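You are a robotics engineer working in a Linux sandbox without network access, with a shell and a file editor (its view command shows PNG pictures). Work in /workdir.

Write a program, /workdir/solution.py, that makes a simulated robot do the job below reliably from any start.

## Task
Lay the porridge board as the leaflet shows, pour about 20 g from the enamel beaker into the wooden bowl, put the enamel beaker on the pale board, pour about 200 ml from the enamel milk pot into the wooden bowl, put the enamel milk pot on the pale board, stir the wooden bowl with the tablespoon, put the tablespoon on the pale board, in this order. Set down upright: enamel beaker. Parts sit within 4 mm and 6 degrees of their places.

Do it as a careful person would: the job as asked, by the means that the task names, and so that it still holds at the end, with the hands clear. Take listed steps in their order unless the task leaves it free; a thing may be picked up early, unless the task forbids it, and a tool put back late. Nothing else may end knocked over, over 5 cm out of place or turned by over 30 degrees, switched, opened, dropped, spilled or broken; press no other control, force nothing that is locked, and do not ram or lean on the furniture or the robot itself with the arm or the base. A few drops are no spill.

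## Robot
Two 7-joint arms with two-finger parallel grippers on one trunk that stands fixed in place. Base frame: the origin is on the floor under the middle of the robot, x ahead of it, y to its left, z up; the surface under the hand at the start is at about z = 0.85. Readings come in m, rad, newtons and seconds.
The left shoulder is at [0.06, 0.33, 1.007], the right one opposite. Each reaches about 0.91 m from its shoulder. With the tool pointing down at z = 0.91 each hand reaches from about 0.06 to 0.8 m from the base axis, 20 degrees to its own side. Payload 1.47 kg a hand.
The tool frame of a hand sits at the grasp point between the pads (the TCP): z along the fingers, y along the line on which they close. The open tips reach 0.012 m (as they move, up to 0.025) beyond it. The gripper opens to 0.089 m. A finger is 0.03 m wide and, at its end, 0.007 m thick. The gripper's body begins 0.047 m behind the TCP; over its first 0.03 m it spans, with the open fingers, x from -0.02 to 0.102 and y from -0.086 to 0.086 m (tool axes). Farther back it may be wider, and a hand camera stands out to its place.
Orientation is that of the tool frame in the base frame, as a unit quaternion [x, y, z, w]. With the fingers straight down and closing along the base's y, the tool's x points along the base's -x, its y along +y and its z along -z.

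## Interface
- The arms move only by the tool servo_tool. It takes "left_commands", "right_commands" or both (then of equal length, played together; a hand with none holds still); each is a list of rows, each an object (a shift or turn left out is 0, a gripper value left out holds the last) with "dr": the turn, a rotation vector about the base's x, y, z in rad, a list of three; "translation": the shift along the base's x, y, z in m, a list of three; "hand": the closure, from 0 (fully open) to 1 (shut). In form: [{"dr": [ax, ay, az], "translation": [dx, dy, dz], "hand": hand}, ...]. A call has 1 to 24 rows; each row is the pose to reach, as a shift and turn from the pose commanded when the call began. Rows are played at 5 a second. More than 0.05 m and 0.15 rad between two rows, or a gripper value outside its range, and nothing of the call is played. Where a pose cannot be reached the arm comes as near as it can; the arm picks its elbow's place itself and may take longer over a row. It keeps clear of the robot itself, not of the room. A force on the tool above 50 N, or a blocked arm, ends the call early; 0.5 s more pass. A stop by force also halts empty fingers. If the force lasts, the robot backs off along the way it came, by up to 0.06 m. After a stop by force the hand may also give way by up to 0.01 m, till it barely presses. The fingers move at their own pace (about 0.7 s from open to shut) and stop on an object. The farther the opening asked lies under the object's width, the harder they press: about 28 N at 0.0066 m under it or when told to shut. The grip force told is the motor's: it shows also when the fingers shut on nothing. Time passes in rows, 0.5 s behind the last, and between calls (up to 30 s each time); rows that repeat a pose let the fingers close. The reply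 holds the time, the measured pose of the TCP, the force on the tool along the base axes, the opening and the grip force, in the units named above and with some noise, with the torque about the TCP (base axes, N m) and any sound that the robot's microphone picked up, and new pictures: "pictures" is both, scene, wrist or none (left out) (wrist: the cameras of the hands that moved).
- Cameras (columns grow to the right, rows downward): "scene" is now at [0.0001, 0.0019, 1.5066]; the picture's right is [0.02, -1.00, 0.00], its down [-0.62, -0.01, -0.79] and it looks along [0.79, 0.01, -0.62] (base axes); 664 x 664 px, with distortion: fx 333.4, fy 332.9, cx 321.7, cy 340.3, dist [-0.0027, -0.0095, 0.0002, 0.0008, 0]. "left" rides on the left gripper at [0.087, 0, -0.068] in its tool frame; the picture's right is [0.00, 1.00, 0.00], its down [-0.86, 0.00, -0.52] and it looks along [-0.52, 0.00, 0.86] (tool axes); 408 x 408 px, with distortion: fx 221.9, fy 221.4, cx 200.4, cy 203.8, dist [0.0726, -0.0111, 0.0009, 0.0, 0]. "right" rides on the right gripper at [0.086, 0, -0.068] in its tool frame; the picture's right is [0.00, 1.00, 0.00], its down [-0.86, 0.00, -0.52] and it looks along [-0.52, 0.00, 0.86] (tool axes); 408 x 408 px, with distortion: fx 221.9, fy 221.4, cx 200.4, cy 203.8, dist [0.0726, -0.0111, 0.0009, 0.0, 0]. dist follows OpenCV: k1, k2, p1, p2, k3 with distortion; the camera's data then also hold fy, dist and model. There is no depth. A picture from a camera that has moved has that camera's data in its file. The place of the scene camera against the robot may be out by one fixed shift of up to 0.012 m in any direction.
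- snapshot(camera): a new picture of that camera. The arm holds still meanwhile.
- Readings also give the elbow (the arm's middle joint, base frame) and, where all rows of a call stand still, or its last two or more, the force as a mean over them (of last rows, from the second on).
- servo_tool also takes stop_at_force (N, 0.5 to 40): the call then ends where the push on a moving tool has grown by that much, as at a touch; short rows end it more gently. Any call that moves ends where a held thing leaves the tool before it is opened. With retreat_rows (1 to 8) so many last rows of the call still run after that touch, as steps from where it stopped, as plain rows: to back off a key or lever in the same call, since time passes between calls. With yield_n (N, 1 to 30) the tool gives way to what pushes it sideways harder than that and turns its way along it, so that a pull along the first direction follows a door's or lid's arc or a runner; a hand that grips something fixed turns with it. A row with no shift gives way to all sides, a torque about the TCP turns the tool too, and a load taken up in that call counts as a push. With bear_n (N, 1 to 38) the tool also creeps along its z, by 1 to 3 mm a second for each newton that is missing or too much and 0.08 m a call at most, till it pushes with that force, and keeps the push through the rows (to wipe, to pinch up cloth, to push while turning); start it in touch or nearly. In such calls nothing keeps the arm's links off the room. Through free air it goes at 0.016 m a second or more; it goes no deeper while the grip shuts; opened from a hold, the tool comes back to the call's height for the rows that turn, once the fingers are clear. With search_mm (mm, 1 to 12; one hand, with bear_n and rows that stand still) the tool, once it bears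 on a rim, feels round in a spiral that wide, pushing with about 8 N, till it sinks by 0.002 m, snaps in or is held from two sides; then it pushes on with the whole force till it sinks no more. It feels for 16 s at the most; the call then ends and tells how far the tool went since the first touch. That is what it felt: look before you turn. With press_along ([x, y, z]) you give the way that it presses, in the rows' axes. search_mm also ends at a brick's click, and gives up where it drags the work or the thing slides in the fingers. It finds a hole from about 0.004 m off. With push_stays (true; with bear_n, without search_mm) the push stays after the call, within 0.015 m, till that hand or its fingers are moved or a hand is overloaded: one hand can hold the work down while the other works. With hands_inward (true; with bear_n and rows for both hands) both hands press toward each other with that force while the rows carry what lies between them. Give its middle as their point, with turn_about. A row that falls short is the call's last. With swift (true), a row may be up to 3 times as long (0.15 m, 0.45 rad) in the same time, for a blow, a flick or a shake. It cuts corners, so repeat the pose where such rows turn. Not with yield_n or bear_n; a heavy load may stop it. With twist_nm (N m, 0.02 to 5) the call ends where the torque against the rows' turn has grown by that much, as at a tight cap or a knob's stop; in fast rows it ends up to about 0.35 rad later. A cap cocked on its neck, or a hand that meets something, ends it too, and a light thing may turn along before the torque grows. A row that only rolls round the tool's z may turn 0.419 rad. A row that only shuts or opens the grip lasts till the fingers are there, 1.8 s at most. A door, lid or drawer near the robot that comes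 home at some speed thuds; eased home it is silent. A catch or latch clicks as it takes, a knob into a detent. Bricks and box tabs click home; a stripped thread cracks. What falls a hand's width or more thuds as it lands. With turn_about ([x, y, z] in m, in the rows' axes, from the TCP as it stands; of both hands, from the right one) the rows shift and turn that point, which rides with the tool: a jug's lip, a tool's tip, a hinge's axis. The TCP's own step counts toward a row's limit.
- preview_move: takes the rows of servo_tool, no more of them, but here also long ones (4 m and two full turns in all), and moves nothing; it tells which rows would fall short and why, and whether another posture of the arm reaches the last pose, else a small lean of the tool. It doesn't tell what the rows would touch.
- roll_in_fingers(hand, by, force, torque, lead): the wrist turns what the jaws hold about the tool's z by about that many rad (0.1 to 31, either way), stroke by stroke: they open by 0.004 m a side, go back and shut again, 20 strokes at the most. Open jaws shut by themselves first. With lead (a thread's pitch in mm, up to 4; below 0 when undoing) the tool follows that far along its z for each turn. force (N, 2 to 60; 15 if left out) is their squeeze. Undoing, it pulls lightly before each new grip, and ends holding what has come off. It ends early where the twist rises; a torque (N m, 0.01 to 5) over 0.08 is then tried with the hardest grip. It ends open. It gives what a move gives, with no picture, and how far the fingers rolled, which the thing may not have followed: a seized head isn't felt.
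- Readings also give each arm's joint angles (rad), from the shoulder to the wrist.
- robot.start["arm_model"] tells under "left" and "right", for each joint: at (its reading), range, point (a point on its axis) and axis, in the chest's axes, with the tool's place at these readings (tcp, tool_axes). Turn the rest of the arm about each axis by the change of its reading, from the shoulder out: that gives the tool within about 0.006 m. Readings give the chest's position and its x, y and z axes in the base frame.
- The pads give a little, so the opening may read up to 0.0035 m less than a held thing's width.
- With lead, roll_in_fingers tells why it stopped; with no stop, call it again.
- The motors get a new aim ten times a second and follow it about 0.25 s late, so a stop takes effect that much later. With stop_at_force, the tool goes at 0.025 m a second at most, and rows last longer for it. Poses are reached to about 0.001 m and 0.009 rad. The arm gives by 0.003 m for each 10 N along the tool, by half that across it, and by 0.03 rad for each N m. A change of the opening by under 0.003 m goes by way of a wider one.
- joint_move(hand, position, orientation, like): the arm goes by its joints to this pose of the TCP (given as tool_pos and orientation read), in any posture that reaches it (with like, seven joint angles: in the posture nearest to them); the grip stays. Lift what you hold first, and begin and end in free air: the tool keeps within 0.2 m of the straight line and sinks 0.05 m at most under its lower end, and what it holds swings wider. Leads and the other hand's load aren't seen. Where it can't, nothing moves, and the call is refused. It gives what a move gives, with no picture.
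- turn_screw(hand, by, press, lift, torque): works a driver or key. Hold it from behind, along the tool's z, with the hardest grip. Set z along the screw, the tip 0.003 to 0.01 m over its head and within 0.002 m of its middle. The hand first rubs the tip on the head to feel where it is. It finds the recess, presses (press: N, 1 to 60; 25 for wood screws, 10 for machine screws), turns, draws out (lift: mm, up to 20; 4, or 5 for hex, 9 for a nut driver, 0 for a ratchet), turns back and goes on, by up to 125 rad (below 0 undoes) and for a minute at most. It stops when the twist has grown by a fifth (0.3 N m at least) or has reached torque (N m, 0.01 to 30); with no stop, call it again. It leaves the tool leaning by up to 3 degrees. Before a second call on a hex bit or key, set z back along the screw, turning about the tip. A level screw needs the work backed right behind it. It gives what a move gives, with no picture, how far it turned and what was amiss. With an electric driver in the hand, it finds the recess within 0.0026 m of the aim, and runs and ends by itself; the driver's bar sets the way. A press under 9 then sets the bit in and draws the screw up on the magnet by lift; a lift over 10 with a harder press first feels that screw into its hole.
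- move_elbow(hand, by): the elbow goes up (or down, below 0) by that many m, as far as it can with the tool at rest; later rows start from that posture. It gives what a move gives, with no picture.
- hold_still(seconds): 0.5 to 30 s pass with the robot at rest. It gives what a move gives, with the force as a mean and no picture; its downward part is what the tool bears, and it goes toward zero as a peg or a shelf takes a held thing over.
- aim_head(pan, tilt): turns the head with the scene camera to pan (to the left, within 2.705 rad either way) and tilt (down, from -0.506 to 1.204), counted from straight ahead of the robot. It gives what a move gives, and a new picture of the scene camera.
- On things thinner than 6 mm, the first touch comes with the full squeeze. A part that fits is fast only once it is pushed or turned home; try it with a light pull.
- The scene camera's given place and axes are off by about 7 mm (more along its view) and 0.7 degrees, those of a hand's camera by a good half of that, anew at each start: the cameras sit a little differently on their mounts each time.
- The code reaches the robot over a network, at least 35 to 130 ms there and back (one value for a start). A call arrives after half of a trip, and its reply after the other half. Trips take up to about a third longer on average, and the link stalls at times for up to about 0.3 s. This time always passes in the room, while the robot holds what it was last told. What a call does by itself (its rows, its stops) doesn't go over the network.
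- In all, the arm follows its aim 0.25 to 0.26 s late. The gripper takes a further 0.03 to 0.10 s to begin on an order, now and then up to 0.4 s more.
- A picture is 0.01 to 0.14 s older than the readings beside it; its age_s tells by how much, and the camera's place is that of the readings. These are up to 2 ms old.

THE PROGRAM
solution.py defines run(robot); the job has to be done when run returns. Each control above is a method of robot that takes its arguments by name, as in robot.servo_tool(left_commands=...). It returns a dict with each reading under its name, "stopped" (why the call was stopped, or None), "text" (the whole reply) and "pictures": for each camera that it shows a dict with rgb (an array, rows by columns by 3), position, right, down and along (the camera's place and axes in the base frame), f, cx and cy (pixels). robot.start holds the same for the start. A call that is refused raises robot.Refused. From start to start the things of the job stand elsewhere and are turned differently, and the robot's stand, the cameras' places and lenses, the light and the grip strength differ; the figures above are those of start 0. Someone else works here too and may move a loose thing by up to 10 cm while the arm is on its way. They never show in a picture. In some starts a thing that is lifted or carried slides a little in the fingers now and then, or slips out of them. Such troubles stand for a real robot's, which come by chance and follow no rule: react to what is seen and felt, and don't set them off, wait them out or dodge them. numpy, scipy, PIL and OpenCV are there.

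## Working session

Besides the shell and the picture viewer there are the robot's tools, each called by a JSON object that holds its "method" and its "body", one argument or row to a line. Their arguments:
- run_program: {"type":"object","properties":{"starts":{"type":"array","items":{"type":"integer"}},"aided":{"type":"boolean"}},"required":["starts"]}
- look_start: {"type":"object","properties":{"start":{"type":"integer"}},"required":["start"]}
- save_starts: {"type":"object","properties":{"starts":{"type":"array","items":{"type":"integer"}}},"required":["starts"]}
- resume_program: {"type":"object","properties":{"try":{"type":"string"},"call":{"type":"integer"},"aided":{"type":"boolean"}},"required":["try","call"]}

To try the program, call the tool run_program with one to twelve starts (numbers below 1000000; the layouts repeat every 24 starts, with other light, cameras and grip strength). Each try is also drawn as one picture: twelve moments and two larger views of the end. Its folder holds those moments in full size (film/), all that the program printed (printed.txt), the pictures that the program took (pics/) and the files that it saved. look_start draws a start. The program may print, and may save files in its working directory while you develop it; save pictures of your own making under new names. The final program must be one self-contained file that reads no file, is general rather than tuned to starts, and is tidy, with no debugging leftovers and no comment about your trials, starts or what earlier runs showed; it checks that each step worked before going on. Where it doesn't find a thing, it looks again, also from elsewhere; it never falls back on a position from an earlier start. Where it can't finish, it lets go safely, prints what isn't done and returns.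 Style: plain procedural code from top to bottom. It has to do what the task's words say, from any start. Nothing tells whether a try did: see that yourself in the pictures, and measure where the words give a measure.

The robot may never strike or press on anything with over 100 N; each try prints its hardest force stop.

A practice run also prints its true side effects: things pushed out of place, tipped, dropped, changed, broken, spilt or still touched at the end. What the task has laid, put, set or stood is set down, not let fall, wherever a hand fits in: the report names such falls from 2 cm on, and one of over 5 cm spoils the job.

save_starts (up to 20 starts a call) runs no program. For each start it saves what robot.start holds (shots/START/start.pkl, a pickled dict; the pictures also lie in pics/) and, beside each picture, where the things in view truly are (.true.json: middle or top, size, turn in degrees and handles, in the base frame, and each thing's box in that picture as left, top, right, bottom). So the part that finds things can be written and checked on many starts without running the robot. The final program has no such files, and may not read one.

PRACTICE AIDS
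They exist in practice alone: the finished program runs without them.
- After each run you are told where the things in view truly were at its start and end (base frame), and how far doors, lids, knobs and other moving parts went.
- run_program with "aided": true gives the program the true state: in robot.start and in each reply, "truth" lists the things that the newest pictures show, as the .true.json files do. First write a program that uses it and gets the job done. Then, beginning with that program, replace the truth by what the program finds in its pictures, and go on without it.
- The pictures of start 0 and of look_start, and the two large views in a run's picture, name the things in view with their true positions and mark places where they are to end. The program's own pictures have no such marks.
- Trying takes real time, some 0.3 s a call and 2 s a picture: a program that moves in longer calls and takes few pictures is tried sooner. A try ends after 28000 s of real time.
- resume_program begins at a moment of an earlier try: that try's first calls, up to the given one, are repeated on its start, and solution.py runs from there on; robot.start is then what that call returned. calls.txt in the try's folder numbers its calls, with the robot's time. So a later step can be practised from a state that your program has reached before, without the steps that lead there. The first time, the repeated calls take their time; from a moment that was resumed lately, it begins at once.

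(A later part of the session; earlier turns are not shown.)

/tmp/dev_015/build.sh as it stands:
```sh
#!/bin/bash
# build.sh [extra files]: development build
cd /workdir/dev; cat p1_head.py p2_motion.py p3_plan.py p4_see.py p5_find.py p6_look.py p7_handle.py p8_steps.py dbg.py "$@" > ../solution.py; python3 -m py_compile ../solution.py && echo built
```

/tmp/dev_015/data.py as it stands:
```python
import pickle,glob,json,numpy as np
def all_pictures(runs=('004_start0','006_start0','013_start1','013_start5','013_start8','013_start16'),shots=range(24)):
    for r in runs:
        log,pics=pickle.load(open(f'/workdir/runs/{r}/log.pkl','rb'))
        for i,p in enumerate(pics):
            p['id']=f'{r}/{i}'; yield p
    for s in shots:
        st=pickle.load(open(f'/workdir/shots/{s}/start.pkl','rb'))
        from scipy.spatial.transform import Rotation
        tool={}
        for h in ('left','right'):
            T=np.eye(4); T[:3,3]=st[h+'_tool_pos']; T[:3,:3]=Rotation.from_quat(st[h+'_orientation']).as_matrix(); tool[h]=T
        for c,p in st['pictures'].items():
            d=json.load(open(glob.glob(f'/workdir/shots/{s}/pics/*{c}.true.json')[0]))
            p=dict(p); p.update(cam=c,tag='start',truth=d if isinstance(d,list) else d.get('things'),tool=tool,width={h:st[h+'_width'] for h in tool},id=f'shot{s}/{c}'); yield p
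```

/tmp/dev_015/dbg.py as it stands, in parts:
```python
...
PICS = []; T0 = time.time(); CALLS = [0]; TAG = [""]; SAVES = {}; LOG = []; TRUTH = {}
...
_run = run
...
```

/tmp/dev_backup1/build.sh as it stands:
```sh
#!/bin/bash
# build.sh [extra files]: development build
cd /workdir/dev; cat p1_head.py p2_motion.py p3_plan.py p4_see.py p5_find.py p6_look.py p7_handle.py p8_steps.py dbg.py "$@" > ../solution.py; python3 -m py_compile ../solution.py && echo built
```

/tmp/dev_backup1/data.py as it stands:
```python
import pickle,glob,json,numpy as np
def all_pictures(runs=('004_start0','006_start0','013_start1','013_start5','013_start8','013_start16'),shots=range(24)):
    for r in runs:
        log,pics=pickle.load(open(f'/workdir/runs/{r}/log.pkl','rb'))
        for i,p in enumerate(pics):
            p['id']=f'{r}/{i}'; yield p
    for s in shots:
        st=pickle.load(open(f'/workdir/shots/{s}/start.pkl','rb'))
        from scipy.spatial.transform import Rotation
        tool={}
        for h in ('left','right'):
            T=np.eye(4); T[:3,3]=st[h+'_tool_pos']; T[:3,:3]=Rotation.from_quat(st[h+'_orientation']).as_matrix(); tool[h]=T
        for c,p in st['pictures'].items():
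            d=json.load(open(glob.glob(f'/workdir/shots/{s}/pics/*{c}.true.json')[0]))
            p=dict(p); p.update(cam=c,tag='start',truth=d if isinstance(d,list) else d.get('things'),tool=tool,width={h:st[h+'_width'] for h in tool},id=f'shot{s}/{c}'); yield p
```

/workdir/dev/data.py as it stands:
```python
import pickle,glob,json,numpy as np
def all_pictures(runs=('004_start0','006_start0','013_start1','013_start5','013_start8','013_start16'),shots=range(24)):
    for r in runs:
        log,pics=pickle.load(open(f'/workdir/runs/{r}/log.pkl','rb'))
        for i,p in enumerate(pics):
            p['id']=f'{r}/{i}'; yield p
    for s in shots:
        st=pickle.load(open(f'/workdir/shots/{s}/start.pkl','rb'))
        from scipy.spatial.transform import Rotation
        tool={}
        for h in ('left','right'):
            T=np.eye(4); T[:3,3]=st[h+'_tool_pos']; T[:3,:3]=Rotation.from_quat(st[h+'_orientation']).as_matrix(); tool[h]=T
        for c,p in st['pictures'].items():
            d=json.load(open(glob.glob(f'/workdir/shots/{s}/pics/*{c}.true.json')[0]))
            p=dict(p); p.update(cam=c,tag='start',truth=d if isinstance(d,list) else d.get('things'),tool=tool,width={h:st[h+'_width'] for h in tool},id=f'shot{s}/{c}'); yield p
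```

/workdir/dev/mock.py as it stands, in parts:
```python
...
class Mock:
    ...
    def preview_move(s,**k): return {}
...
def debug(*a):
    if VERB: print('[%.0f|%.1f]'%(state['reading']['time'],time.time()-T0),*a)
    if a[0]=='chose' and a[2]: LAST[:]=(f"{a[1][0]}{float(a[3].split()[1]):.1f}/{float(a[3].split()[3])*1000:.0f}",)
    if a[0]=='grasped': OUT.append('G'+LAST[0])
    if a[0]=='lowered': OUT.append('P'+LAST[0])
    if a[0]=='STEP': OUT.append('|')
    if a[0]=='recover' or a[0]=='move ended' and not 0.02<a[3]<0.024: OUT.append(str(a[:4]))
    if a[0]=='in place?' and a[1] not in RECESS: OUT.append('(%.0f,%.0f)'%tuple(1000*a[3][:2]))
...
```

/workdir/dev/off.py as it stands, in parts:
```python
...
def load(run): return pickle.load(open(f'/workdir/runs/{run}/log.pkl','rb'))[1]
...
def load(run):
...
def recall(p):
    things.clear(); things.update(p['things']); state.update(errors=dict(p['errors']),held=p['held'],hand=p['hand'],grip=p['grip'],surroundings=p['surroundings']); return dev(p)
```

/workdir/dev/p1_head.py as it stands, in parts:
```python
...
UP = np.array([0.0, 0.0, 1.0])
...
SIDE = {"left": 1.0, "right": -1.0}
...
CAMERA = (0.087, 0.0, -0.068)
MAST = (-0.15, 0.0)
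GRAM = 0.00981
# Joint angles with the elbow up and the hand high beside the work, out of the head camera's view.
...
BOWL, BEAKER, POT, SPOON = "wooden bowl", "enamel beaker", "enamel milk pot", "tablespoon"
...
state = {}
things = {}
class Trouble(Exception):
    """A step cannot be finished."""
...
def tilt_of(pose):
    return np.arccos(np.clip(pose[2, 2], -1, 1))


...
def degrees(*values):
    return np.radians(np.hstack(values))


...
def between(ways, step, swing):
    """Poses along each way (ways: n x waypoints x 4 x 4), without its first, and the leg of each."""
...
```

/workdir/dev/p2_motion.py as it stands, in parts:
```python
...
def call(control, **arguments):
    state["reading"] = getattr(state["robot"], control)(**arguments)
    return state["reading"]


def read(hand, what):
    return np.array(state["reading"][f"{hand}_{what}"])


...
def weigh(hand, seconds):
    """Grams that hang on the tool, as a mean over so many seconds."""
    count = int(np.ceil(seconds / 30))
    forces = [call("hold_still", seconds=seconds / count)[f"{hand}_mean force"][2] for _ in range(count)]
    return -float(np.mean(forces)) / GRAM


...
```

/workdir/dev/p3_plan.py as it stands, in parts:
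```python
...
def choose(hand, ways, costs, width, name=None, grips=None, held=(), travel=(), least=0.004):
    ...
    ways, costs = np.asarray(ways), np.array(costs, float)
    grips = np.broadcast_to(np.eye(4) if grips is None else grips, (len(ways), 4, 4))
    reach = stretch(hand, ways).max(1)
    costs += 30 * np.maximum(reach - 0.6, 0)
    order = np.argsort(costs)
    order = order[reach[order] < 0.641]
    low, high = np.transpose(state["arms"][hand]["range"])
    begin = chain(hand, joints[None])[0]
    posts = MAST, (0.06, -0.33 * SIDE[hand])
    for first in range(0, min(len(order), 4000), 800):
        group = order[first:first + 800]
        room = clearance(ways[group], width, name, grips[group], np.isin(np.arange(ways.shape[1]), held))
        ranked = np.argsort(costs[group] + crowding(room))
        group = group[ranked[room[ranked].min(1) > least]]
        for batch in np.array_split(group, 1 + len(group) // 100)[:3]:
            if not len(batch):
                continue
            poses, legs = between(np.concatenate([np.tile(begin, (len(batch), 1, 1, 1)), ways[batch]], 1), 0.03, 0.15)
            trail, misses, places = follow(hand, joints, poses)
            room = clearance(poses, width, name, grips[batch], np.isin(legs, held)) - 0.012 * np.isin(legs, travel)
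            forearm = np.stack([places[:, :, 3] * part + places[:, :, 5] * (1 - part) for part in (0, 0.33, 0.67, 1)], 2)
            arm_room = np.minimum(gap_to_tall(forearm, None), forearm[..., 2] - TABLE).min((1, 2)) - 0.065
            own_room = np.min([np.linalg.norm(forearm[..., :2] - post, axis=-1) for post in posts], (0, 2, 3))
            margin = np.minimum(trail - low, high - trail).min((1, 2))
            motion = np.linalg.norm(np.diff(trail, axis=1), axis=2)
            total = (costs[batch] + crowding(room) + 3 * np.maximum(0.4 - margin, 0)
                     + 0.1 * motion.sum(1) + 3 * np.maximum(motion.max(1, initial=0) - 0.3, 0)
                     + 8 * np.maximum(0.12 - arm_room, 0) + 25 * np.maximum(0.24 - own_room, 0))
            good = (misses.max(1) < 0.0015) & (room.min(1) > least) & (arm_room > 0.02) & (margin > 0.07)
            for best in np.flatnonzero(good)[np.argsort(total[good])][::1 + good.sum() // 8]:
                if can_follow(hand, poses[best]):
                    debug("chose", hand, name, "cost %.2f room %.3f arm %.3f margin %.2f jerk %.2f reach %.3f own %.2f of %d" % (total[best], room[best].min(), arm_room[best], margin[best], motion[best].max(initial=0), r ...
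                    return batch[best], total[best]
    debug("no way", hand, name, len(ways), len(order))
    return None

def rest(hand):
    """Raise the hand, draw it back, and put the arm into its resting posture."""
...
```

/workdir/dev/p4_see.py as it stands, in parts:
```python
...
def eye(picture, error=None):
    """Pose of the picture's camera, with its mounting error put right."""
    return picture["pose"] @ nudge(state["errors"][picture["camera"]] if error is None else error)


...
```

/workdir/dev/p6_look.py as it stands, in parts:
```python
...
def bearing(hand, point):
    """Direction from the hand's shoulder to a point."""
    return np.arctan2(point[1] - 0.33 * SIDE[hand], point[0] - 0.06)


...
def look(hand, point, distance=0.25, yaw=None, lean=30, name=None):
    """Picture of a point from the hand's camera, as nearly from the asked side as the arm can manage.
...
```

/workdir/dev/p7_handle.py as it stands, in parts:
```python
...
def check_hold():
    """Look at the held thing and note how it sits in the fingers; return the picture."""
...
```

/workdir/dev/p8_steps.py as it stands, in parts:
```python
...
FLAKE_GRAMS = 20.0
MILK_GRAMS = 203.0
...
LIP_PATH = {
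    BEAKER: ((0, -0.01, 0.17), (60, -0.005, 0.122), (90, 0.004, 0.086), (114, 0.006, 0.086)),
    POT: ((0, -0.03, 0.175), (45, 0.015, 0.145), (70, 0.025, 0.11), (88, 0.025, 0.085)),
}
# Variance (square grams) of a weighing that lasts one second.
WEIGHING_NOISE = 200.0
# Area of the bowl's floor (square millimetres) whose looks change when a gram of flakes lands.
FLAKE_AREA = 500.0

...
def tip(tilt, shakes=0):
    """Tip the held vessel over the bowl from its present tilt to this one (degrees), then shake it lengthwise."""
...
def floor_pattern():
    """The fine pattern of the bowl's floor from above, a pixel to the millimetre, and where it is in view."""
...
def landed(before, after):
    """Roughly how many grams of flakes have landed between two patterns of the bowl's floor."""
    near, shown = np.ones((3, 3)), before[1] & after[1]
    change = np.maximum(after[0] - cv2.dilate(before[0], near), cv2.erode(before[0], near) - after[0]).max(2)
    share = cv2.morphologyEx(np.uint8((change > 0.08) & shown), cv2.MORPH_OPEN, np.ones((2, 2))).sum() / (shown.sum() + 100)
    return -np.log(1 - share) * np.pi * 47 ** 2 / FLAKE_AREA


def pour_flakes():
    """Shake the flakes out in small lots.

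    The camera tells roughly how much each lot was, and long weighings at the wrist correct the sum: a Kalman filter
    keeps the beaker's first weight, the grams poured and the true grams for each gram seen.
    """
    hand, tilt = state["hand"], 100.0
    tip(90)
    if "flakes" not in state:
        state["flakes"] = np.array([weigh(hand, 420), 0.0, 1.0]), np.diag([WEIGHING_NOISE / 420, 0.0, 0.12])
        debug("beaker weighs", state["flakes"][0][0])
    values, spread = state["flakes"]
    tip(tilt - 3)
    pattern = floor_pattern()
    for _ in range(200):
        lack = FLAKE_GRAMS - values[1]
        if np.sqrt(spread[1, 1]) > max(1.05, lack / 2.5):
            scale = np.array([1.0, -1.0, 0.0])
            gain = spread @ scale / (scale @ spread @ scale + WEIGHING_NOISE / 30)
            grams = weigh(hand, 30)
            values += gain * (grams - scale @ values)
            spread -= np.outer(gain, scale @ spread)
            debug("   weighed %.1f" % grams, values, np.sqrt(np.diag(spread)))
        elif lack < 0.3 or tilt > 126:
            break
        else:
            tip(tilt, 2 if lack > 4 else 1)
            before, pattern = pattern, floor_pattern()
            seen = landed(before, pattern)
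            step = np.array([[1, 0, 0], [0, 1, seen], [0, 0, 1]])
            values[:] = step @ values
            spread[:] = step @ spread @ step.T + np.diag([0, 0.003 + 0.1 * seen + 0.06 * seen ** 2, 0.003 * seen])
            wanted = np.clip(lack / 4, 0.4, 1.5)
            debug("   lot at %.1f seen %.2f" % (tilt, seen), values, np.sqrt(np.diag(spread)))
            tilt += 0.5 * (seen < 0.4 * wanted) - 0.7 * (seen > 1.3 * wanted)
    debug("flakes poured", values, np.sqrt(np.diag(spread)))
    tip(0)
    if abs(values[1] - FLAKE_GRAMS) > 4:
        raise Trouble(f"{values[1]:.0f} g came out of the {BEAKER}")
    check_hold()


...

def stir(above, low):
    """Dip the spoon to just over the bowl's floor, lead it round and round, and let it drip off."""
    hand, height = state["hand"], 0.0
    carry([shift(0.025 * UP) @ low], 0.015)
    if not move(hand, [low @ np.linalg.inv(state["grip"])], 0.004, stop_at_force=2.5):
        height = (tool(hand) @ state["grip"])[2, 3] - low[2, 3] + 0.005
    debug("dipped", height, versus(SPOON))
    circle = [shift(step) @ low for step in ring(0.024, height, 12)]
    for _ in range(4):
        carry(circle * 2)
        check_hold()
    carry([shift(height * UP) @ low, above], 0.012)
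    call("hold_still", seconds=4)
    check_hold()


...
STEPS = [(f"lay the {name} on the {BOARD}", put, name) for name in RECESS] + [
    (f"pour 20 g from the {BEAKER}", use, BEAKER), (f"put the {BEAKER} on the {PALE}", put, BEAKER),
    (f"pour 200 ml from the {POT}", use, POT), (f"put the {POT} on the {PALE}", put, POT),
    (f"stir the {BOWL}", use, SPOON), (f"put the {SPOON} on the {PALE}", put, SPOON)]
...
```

```bash
cd /workdir; python3 - <<'E'
s=open('dev/p8_steps.py').read()
a=s.index('def pour_flakes('); b=s.index('def stir(')
s=s[:a]+'''def pour_flakes():
    """Shake the flakes out in small lots.

    The camera tells roughly how much each lot was, and long weighings at the wrist correct the sum: a Kalman filter
    keeps the beaker's first weight, the grams poured and the true grams for each gram seen.
    """
    hand, tilt = state["hand"], 99.0
    tip(HELD_BACK[BEAKER])
    if "flakes" in state:
        state["flakes"][1][1, 1] += 4
    else:
        state["flakes"] = np.array([weigh(hand, 720), 0.0, 1.0]), np.diag([WEIGHING_NOISE / 720, 0.0, 0.03])
        debug("beaker weighs", state["flakes"][0][0])
    values, spread = state["flakes"]
    pattern = floor_pattern()
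    for _ in range(300):
        lack = FLAKE_GRAMS - values[1]
        if np.sqrt(spread[1, 1]) > max(0.95, lack / 2.5):
            scale = np.array([1.0, -1.0, 0.0])
            gain = spread @ scale / (scale @ spread @ scale + WEIGHING_NOISE / 30)
            grams = weigh(hand, 30)
            values += gain * (grams - scale @ values)
            spread -= np.outer(gain, scale @ spread)
            debug("   weighed %.1f" % grams, values, np.sqrt(np.diag(spread)))
        elif lack < 0.5 or tilt > 135:
            break
        else:
            tip(tilt, 2)
            tip(HELD_BACK[BEAKER])
            before, pattern = pattern, floor_pattern()
            seen = landed(before, pattern)
            step = np.array([[1, 0, 0], [0, 1, seen], [0, 0, 1]])
            values[:] = step @ values
            spread[:] = step @ spread @ step.T + np.diag([0, 0.002 + 0.05 * seen + 0.05 * seen ** 2, 0.0005 * seen])
            wanted = np.clip(lack / 5, 0.3, 1.2)
            debug("   lot at %.1f seen %.2f" % (tilt, seen), values, np.sqrt(np.diag(spread)))
            tilt += 0.6 * (seen < 0.4 * wanted) - 0.7 * (seen > 1.3 * wanted)
    debug("flakes poured", values, np.sqrt(np.diag(spread)))
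    tip(0)
    if abs(values[1] - FLAKE_GRAMS) > 4:
        raise Trouble(f"{values[1]:.0f} g came out of the {BEAKER}")
    check_hold()


def pour_milk():
    """Pour nearly all that is asked in one go, then top up, weighing the pot in between."""
    hand, tilt = state["hand"], 80.0
    tip(HELD_BACK[POT])
    full = state.setdefault("full pot", weigh(hand, 90))
    lack = MILK_GRAMS
    for _ in range(10):
        tip(tilt)
        call("hold_still", seconds=1.0)
        tip(HELD_BACK[POT])
        lack = MILK_GRAMS - (full - weigh(hand, 45))
        debug("milk at %.1f full %.1f lack %.1f" % (tilt, full, lack))
        if lack < 7:
            break
        tilt += min(lack / 7, 8)
    tip(0)
    if abs(lack) > 25:
        raise Trouble(f"{MILK_GRAMS - lack:.0f} g came out of the {POT}")
    check_hold()


'''+s[b:]
s=s.replace('WEIGHING_NOISE = 200.0','WEIGHING_NOISE = 255.0').replace('FLAKE_AREA = 500.0','FLAKE_AREA = 850.0')
s=s.replace('''# Variance (square''','''# Tilts at which nothing comes out.
HELD_BACK = {BEAKER: 88.0, POT: 45.0}
# Variance (square''')
s=s.replace("(114, 0.006, 0.086))","(120, 0.006, 0.086))")
open('dev/p8_steps.py','w').write(s)
E
for s in 2 8 13 16; do grep "milk at\|tipped" runs/015_start$s/printed.txt | cut -c1-120; done; cat dev/x_nopour.py; python3 - <<'E'
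import pickle,numpy as np
for k in range(24):
    s=pickle.load(open(f'/workdir/shots/{k}/start.pkl','rb')); print(k,np.round(s['left_tool_pos'],3),np.round(s['right_tool_pos'],3),end=' | ')
E
```

```text
[421 2024|3561]    tipped 77.0 | err mm [ 1.   2.  -3.7] yaw 176/167 tilt 76.9/77
[423 2046|3631] milk at 77.0 full 490.8 lack 46.5
[426 2049|3676]    tipped 82.815876656473 | err mm [-0.   1.9 -3.7] yaw 171/163 tilt 82.5/82
[428 2072|3749] milk at 82.8 full 490.8 lack 10.8
[431 2075|3790]    tipped 84.17201834862387 | err mm [-0.6  2.5 -3.8] yaw 170/162 tilt 83.8/83
[433 2097|3851] milk at 84.2 full 490.8 lack 3.7
[436 1632|2912]    tipped 77.0 | err mm [ -5.4 -16.8  -7.7] yaw 135/124 tilt 76.9/77
[438 1654|2997] milk at 77.0 full 492.4 lack 45.0
[441 1657|3042]    tipped 82.62474515800203 | err mm [ -5.4 -15.9  -6.7] yaw 135/124 tilt 81.9/82
[443 1680|3100] milk at 82.6 full 492.4 lack 14.4
[446 1684|3146]    tipped 84.4268603465851 | err mm [ -6.1 -17.3  -6.2] yaw 135/123 tilt 84.2/84
[448 1706|3201] milk at 84.4 full 492.4 lack 2.2
[561 2348|3976]    tipped 77.0 | err mm [ 2.1 -0.7 -2.5] yaw 117/120 tilt 77.0/77
[563 2370|4055] milk at 77.0 full 490.8 lack 41.4
[566 2374|4101]    tipped 82.17877166156984 | err mm [ 1.7 -1.2 -2.3] yaw 118/120 tilt 81.8/81
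[568 2396|4186] milk at 82.2 full 490.8 lack 6.8
[571 2399|4233]    tipped 83.0252293577982 | err mm [ 1.6 -0.1 -1.6] yaw 118/120 tilt 82.9/82
[573 2422|4288] milk at 83.0 full 490.8 lack 4.7
[368 1492|2815]    tipped 77.0 | err mm [0.8 1.7 0.3] yaw 169/169 tilt 76.7/74
[370 1514|2900] milk at 77.0 full 492.4 lack 61.3
[373 1517|2947]    tipped 83.0 | err mm [1.5 1.3 1.1] yaw 167/167 tilt 82.6/79
[375 1540|3004] milk at 83.0 full 492.4 lack 21.6
[378 1543|3043]    tipped 85.69406218144749 | err mm [0.5 1.3 0.9] yaw 166/166 tilt 85.8/83
[380 1566|3100] milk at 85.7 full 492.4 lack 3.2
LIP_PATH = {BEAKER: ((0, -0.01, 0.17), (60, -0.01, 0.122), (90, -0.012, 0.086), (112, -0.005, 0.086)),
    POT: ((0, -0.03, 0.175), (45, 0.015, 0.145), (70, 0.025, 0.11), (88, 0.025, 0.085))}
def use(name):
    work = bring_to_bowl(name)
    check_hold()
    if name == SPOON:
        carry([shift(0.01 * UP) @ work[1]]); check_hold(); carry([work[0]])
0 [0.305 0.246 1.193] [ 0.375 -0.114  1.234] | 1 [0.332 0.209 1.244] [ 0.305 -0.098  1.266] | 2 [0.343 0.189 1.274] [ 0.367 -0.137  1.249] | 3 [0.345 0.184 1.266] [ 0.373 -0.118  1.202] | 4 [0.333 0.205 1.264] [ 0.312 -0.073  1.284] | 5 [0.288 0.14  1.284] [ 0.301 -0.111  1.282] | 6 [0.26  0.187 1.258] [ 0.382 -0.088  1.162] | 7 [0.35  0.176 1.272] [ 0.368 -0.134  1.228] | 8 [0.318 0.228 1.283] [ 0.318 -0.04   1.164] | 9 [0.337 0.199 1.281] [ 0.382 -0.084  1.212] | 10 [0.266 0.178 1.29 ] [ 0.313 -0.069  1.247] | 11 [0.328 0.213 1.247] [ 0.38  -0.096  1.225] | 12 [0.329 0.212 1.287] [ 0.376 -0.107  1.214] | 13 [0.372 0.276 1.209] [ 0.388 -0.05   1.21 ] | 14 [0.321 0.224 1.242] [ 0.384 -0.079  1.213] | 15 [0.293 0.26  1.198] [ 0.39  -0.035  1.19 ] | 16 [0.288 0.266 1.192] [ 0.428 -0.488  1.164] | 17 [0.254 0.196 1.242] [ 0.378 -0.104  1.233] | 18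 [0.248 0.202 1.249] [ 0.38  -0.095  1.232] | 19 [0.315 0.233 1.221] [ 0.386 -0.065  1.206] | 20 [0.273 0.169 1.29 ] [ 0.312 -0.073  1.249] | 21 [0.281 0.273 1.222] [ 0.426 -0.494  1.162] | 22 [0.333 0.206 1.224] [ 0.312 -0.07   1.232] | 23 [0.294 0.126 1.268] [ 0.369 -0.13   1.251] | 
```

```bash
cd /workdir; python3 - <<'E'
s=open('dev/p8_steps.py').read()
s=s.replace('''    hand, tilt = state["hand"], 80.0
    tip(HELD_BACK[POT])
    full = state.setdefault("full pot", weigh(hand, 90))
    lack = MILK_GRAMS
''','''    hand = state["hand"]
    tip(HELD_BACK[POT])
    if "full pot" not in state:
        state["full pot"] = weigh(hand, 90)
    full = state["full pot"]
    tilt = np.interp(full - MILK_GRAMS, *POT_KEEPS)
''')
s=s.replace('''# Tilts at which''','''# Grams that the pot weighs after it has run off at a tilt, and those tilts.
POT_KEEPS = ((270, 294, 332, 430), (86, 82, 77, 60))
# Tilts at which''')
s=s.replace("POT: ((0, -0.03, 0.175), (45, 0.015, 0.145), (70, 0.025, 0.11), (88, 0.025, 0.085)),","POT: ((0, -0.03, 0.175), (45, 0.02, 0.145), (70, 0.032, 0.11), (88, 0.037, 0.085)),")
open('dev/p8_steps.py','w').write(s)
E
cat > dev/x_milk.py <<'E'
def side_pour():
    hand = state["hand"]
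    tip(45)
    full = weigh(hand, 20)
    point = things[BOWL][:3, 3] + 0.07 * UP
    b = bearing("right", point)
    yaw = min((state["heading"] + k * np.pi / 2 for k in (-3, -1, 1, 3)), key=lambda y: abs(y - b))
    debug("heading", np.degrees(state["heading"]), np.degrees(yaw))
    cams = ["right"] if look("right", point, 0.3, yaw, 85) else ["scene"]
    def snap():
        for c in cams:
            r = state["robot"].snapshot(camera=c); raw = r["pictures"][c]; CALLS[0] += 1
            p = dict(PICS[-1]); p.update(raw); p.update(cam=c, rgb=cv2.imencode(".png", raw["rgb"])[1], tag="%d snap%.0f" % (CALLS[0], np.degrees(tilt_of(things[POT]))), things=dict(things), truth=r.get("truth")); PICS.append(p)
    for tilt in MODE:
        tip(tilt); snap()
    for _ in range(3):
        call("hold_still", seconds=0.5); snap()
    tip(45); snap()
    debug("poured", full - weigh(hand, 20))
    tip(0); snap()
    rest("right")
def main(robot):
    global MODE, pour_milk
    x = round(robot.start["left_tool_pos"][0], 3)
    modes = {0.305: (58, 63, 68, 75, 83), 0.345: (70, 83), 0.35: (83,), 0.266: (58, 63, 68, 75, 83)}
    key = min(modes, key=lambda k: abs(k - x))
    if abs(key - x) < 0.0015:
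        MODE, pour_milk = modes[key], side_pour
        STEPS[:] = [STEPS[0], STEPS[5], STEPS[6]]
    else:
        STEPS[:] = STEPS[:3]
    p = robot.preview_move(left_commands=[{"translation": [0, 0, 0.01]}]); p.pop("truth", 0); print(p)
    p = robot.preview_move(left_commands=[{"dr": [0, 0, a]} for a in (1, 2, 3, -3.1, -2.9)]); p.pop("truth", 0); print(p)
    _run(robot)
    look("left", things[BOWL][:3, 3], 0.3)
E
bash dev/build.sh x_milk.py; export OMP_NUM_THREADS=1; timeout 500 python3 dev/mock.py "[5,0]"
```

```text
built
5 sim 410 cpu 60 | Gl0.6/31 Pl0.2/45 | Gr6.6/16 Pr3.5/25 Gr1.2/25 Pr0.6/25 | Gl2.8/14 Pl2.5/14 | Gl2.7/18 | Pl1.1/43 (0,35) | Gl5.5/15 | Pl0.6/29 (100,5) | Gr3.6/30 Pr2.4/36 Gl4.1/12 | Pl2.8/33 Gl3.7/16 Pl3.7/12 (-50,-45)
0 sim 353 cpu 42 | Gl0.4/31 Pl0.1/46 | Gl0.8/28 Pl0.7/28 | Gl2.4/21 Pl1.6/21 | Gl2.1/20 | Pl1.2/43 (0,35) | Gl3.0/15 | Pl0.6/29 (100,5) | Gr3.5/18 Pr2.0/25 Gl3.2/13 | Pl3.7/11 (-50,-45)
```

```bash
cd /workdir; cat > /tmp/c8.py <<'E'
exec(open('/workdir/dev/off.py').read())
P=load('015_start8')
def ray(i,u,v):
    pic=recall(P[i]); E=eye(pic); d=E[:3,:3]@np.linalg.solve(pic['matrix'],[u,v,1]); return E[:3,3],d
o,d=ray(174,377,334); print(o+d*(0.74-o[2])/d[2])
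for u,v in ((1200-990,552-330),(1300-990,566-330)):
    o,d=ray(176,u*408/330,v*408/330); print([o+d*(y-o[1])/d[1] for y in (0,)], o+d*(-0.1-o[0])/d[0])
E
python3 /tmp/c8.py
```

```text
[-0.1042  0.0103  0.74  ]
[array([-0.2951,  0.    ,  1.0802])] [-0.1     0.0171  1.0805]
[array([-0.0667,  0.    ,  1.3802])] [-0.1    -0.0039  1.3946]
```

```bash
cd /workdir; python3 - <<'E'
def sub(f,a,b):
    s=open('dev/'+f).read(); assert s.count(a)==1,(f,a); open('dev/'+f,'w').write(s.replace(a,b))
sub('p1_head.py','MAST = (-0.15, 0.0)\n','')
sub('p3_plan.py','''    posts = MAST, (0.06, -0.33 * SIDE[hand])
''','''    mast_and_other_arm = (((-0.1, 0.0), 0.04), ((0.06, -0.33 * SIDE[hand]), 0.1))
''')
sub('p3_plan.py','''            own_room = np.min([np.linalg.norm(forearm[..., :2] - post, axis=-1) for post in posts], (0, 2, 3))
''','''            own_room = np.min([np.linalg.norm(forearm[..., :2] - axis, axis=-1) - radius
                               for axis, radius in mast_and_other_arm], (0, 2, 3))
''')
sub('p3_plan.py','25 * np.maximum(0.24 - own_room, 0)','25 * np.maximum(0.14 - own_room, 0)')
E
bash dev/build.sh x_milk.py
```

```text
built
```

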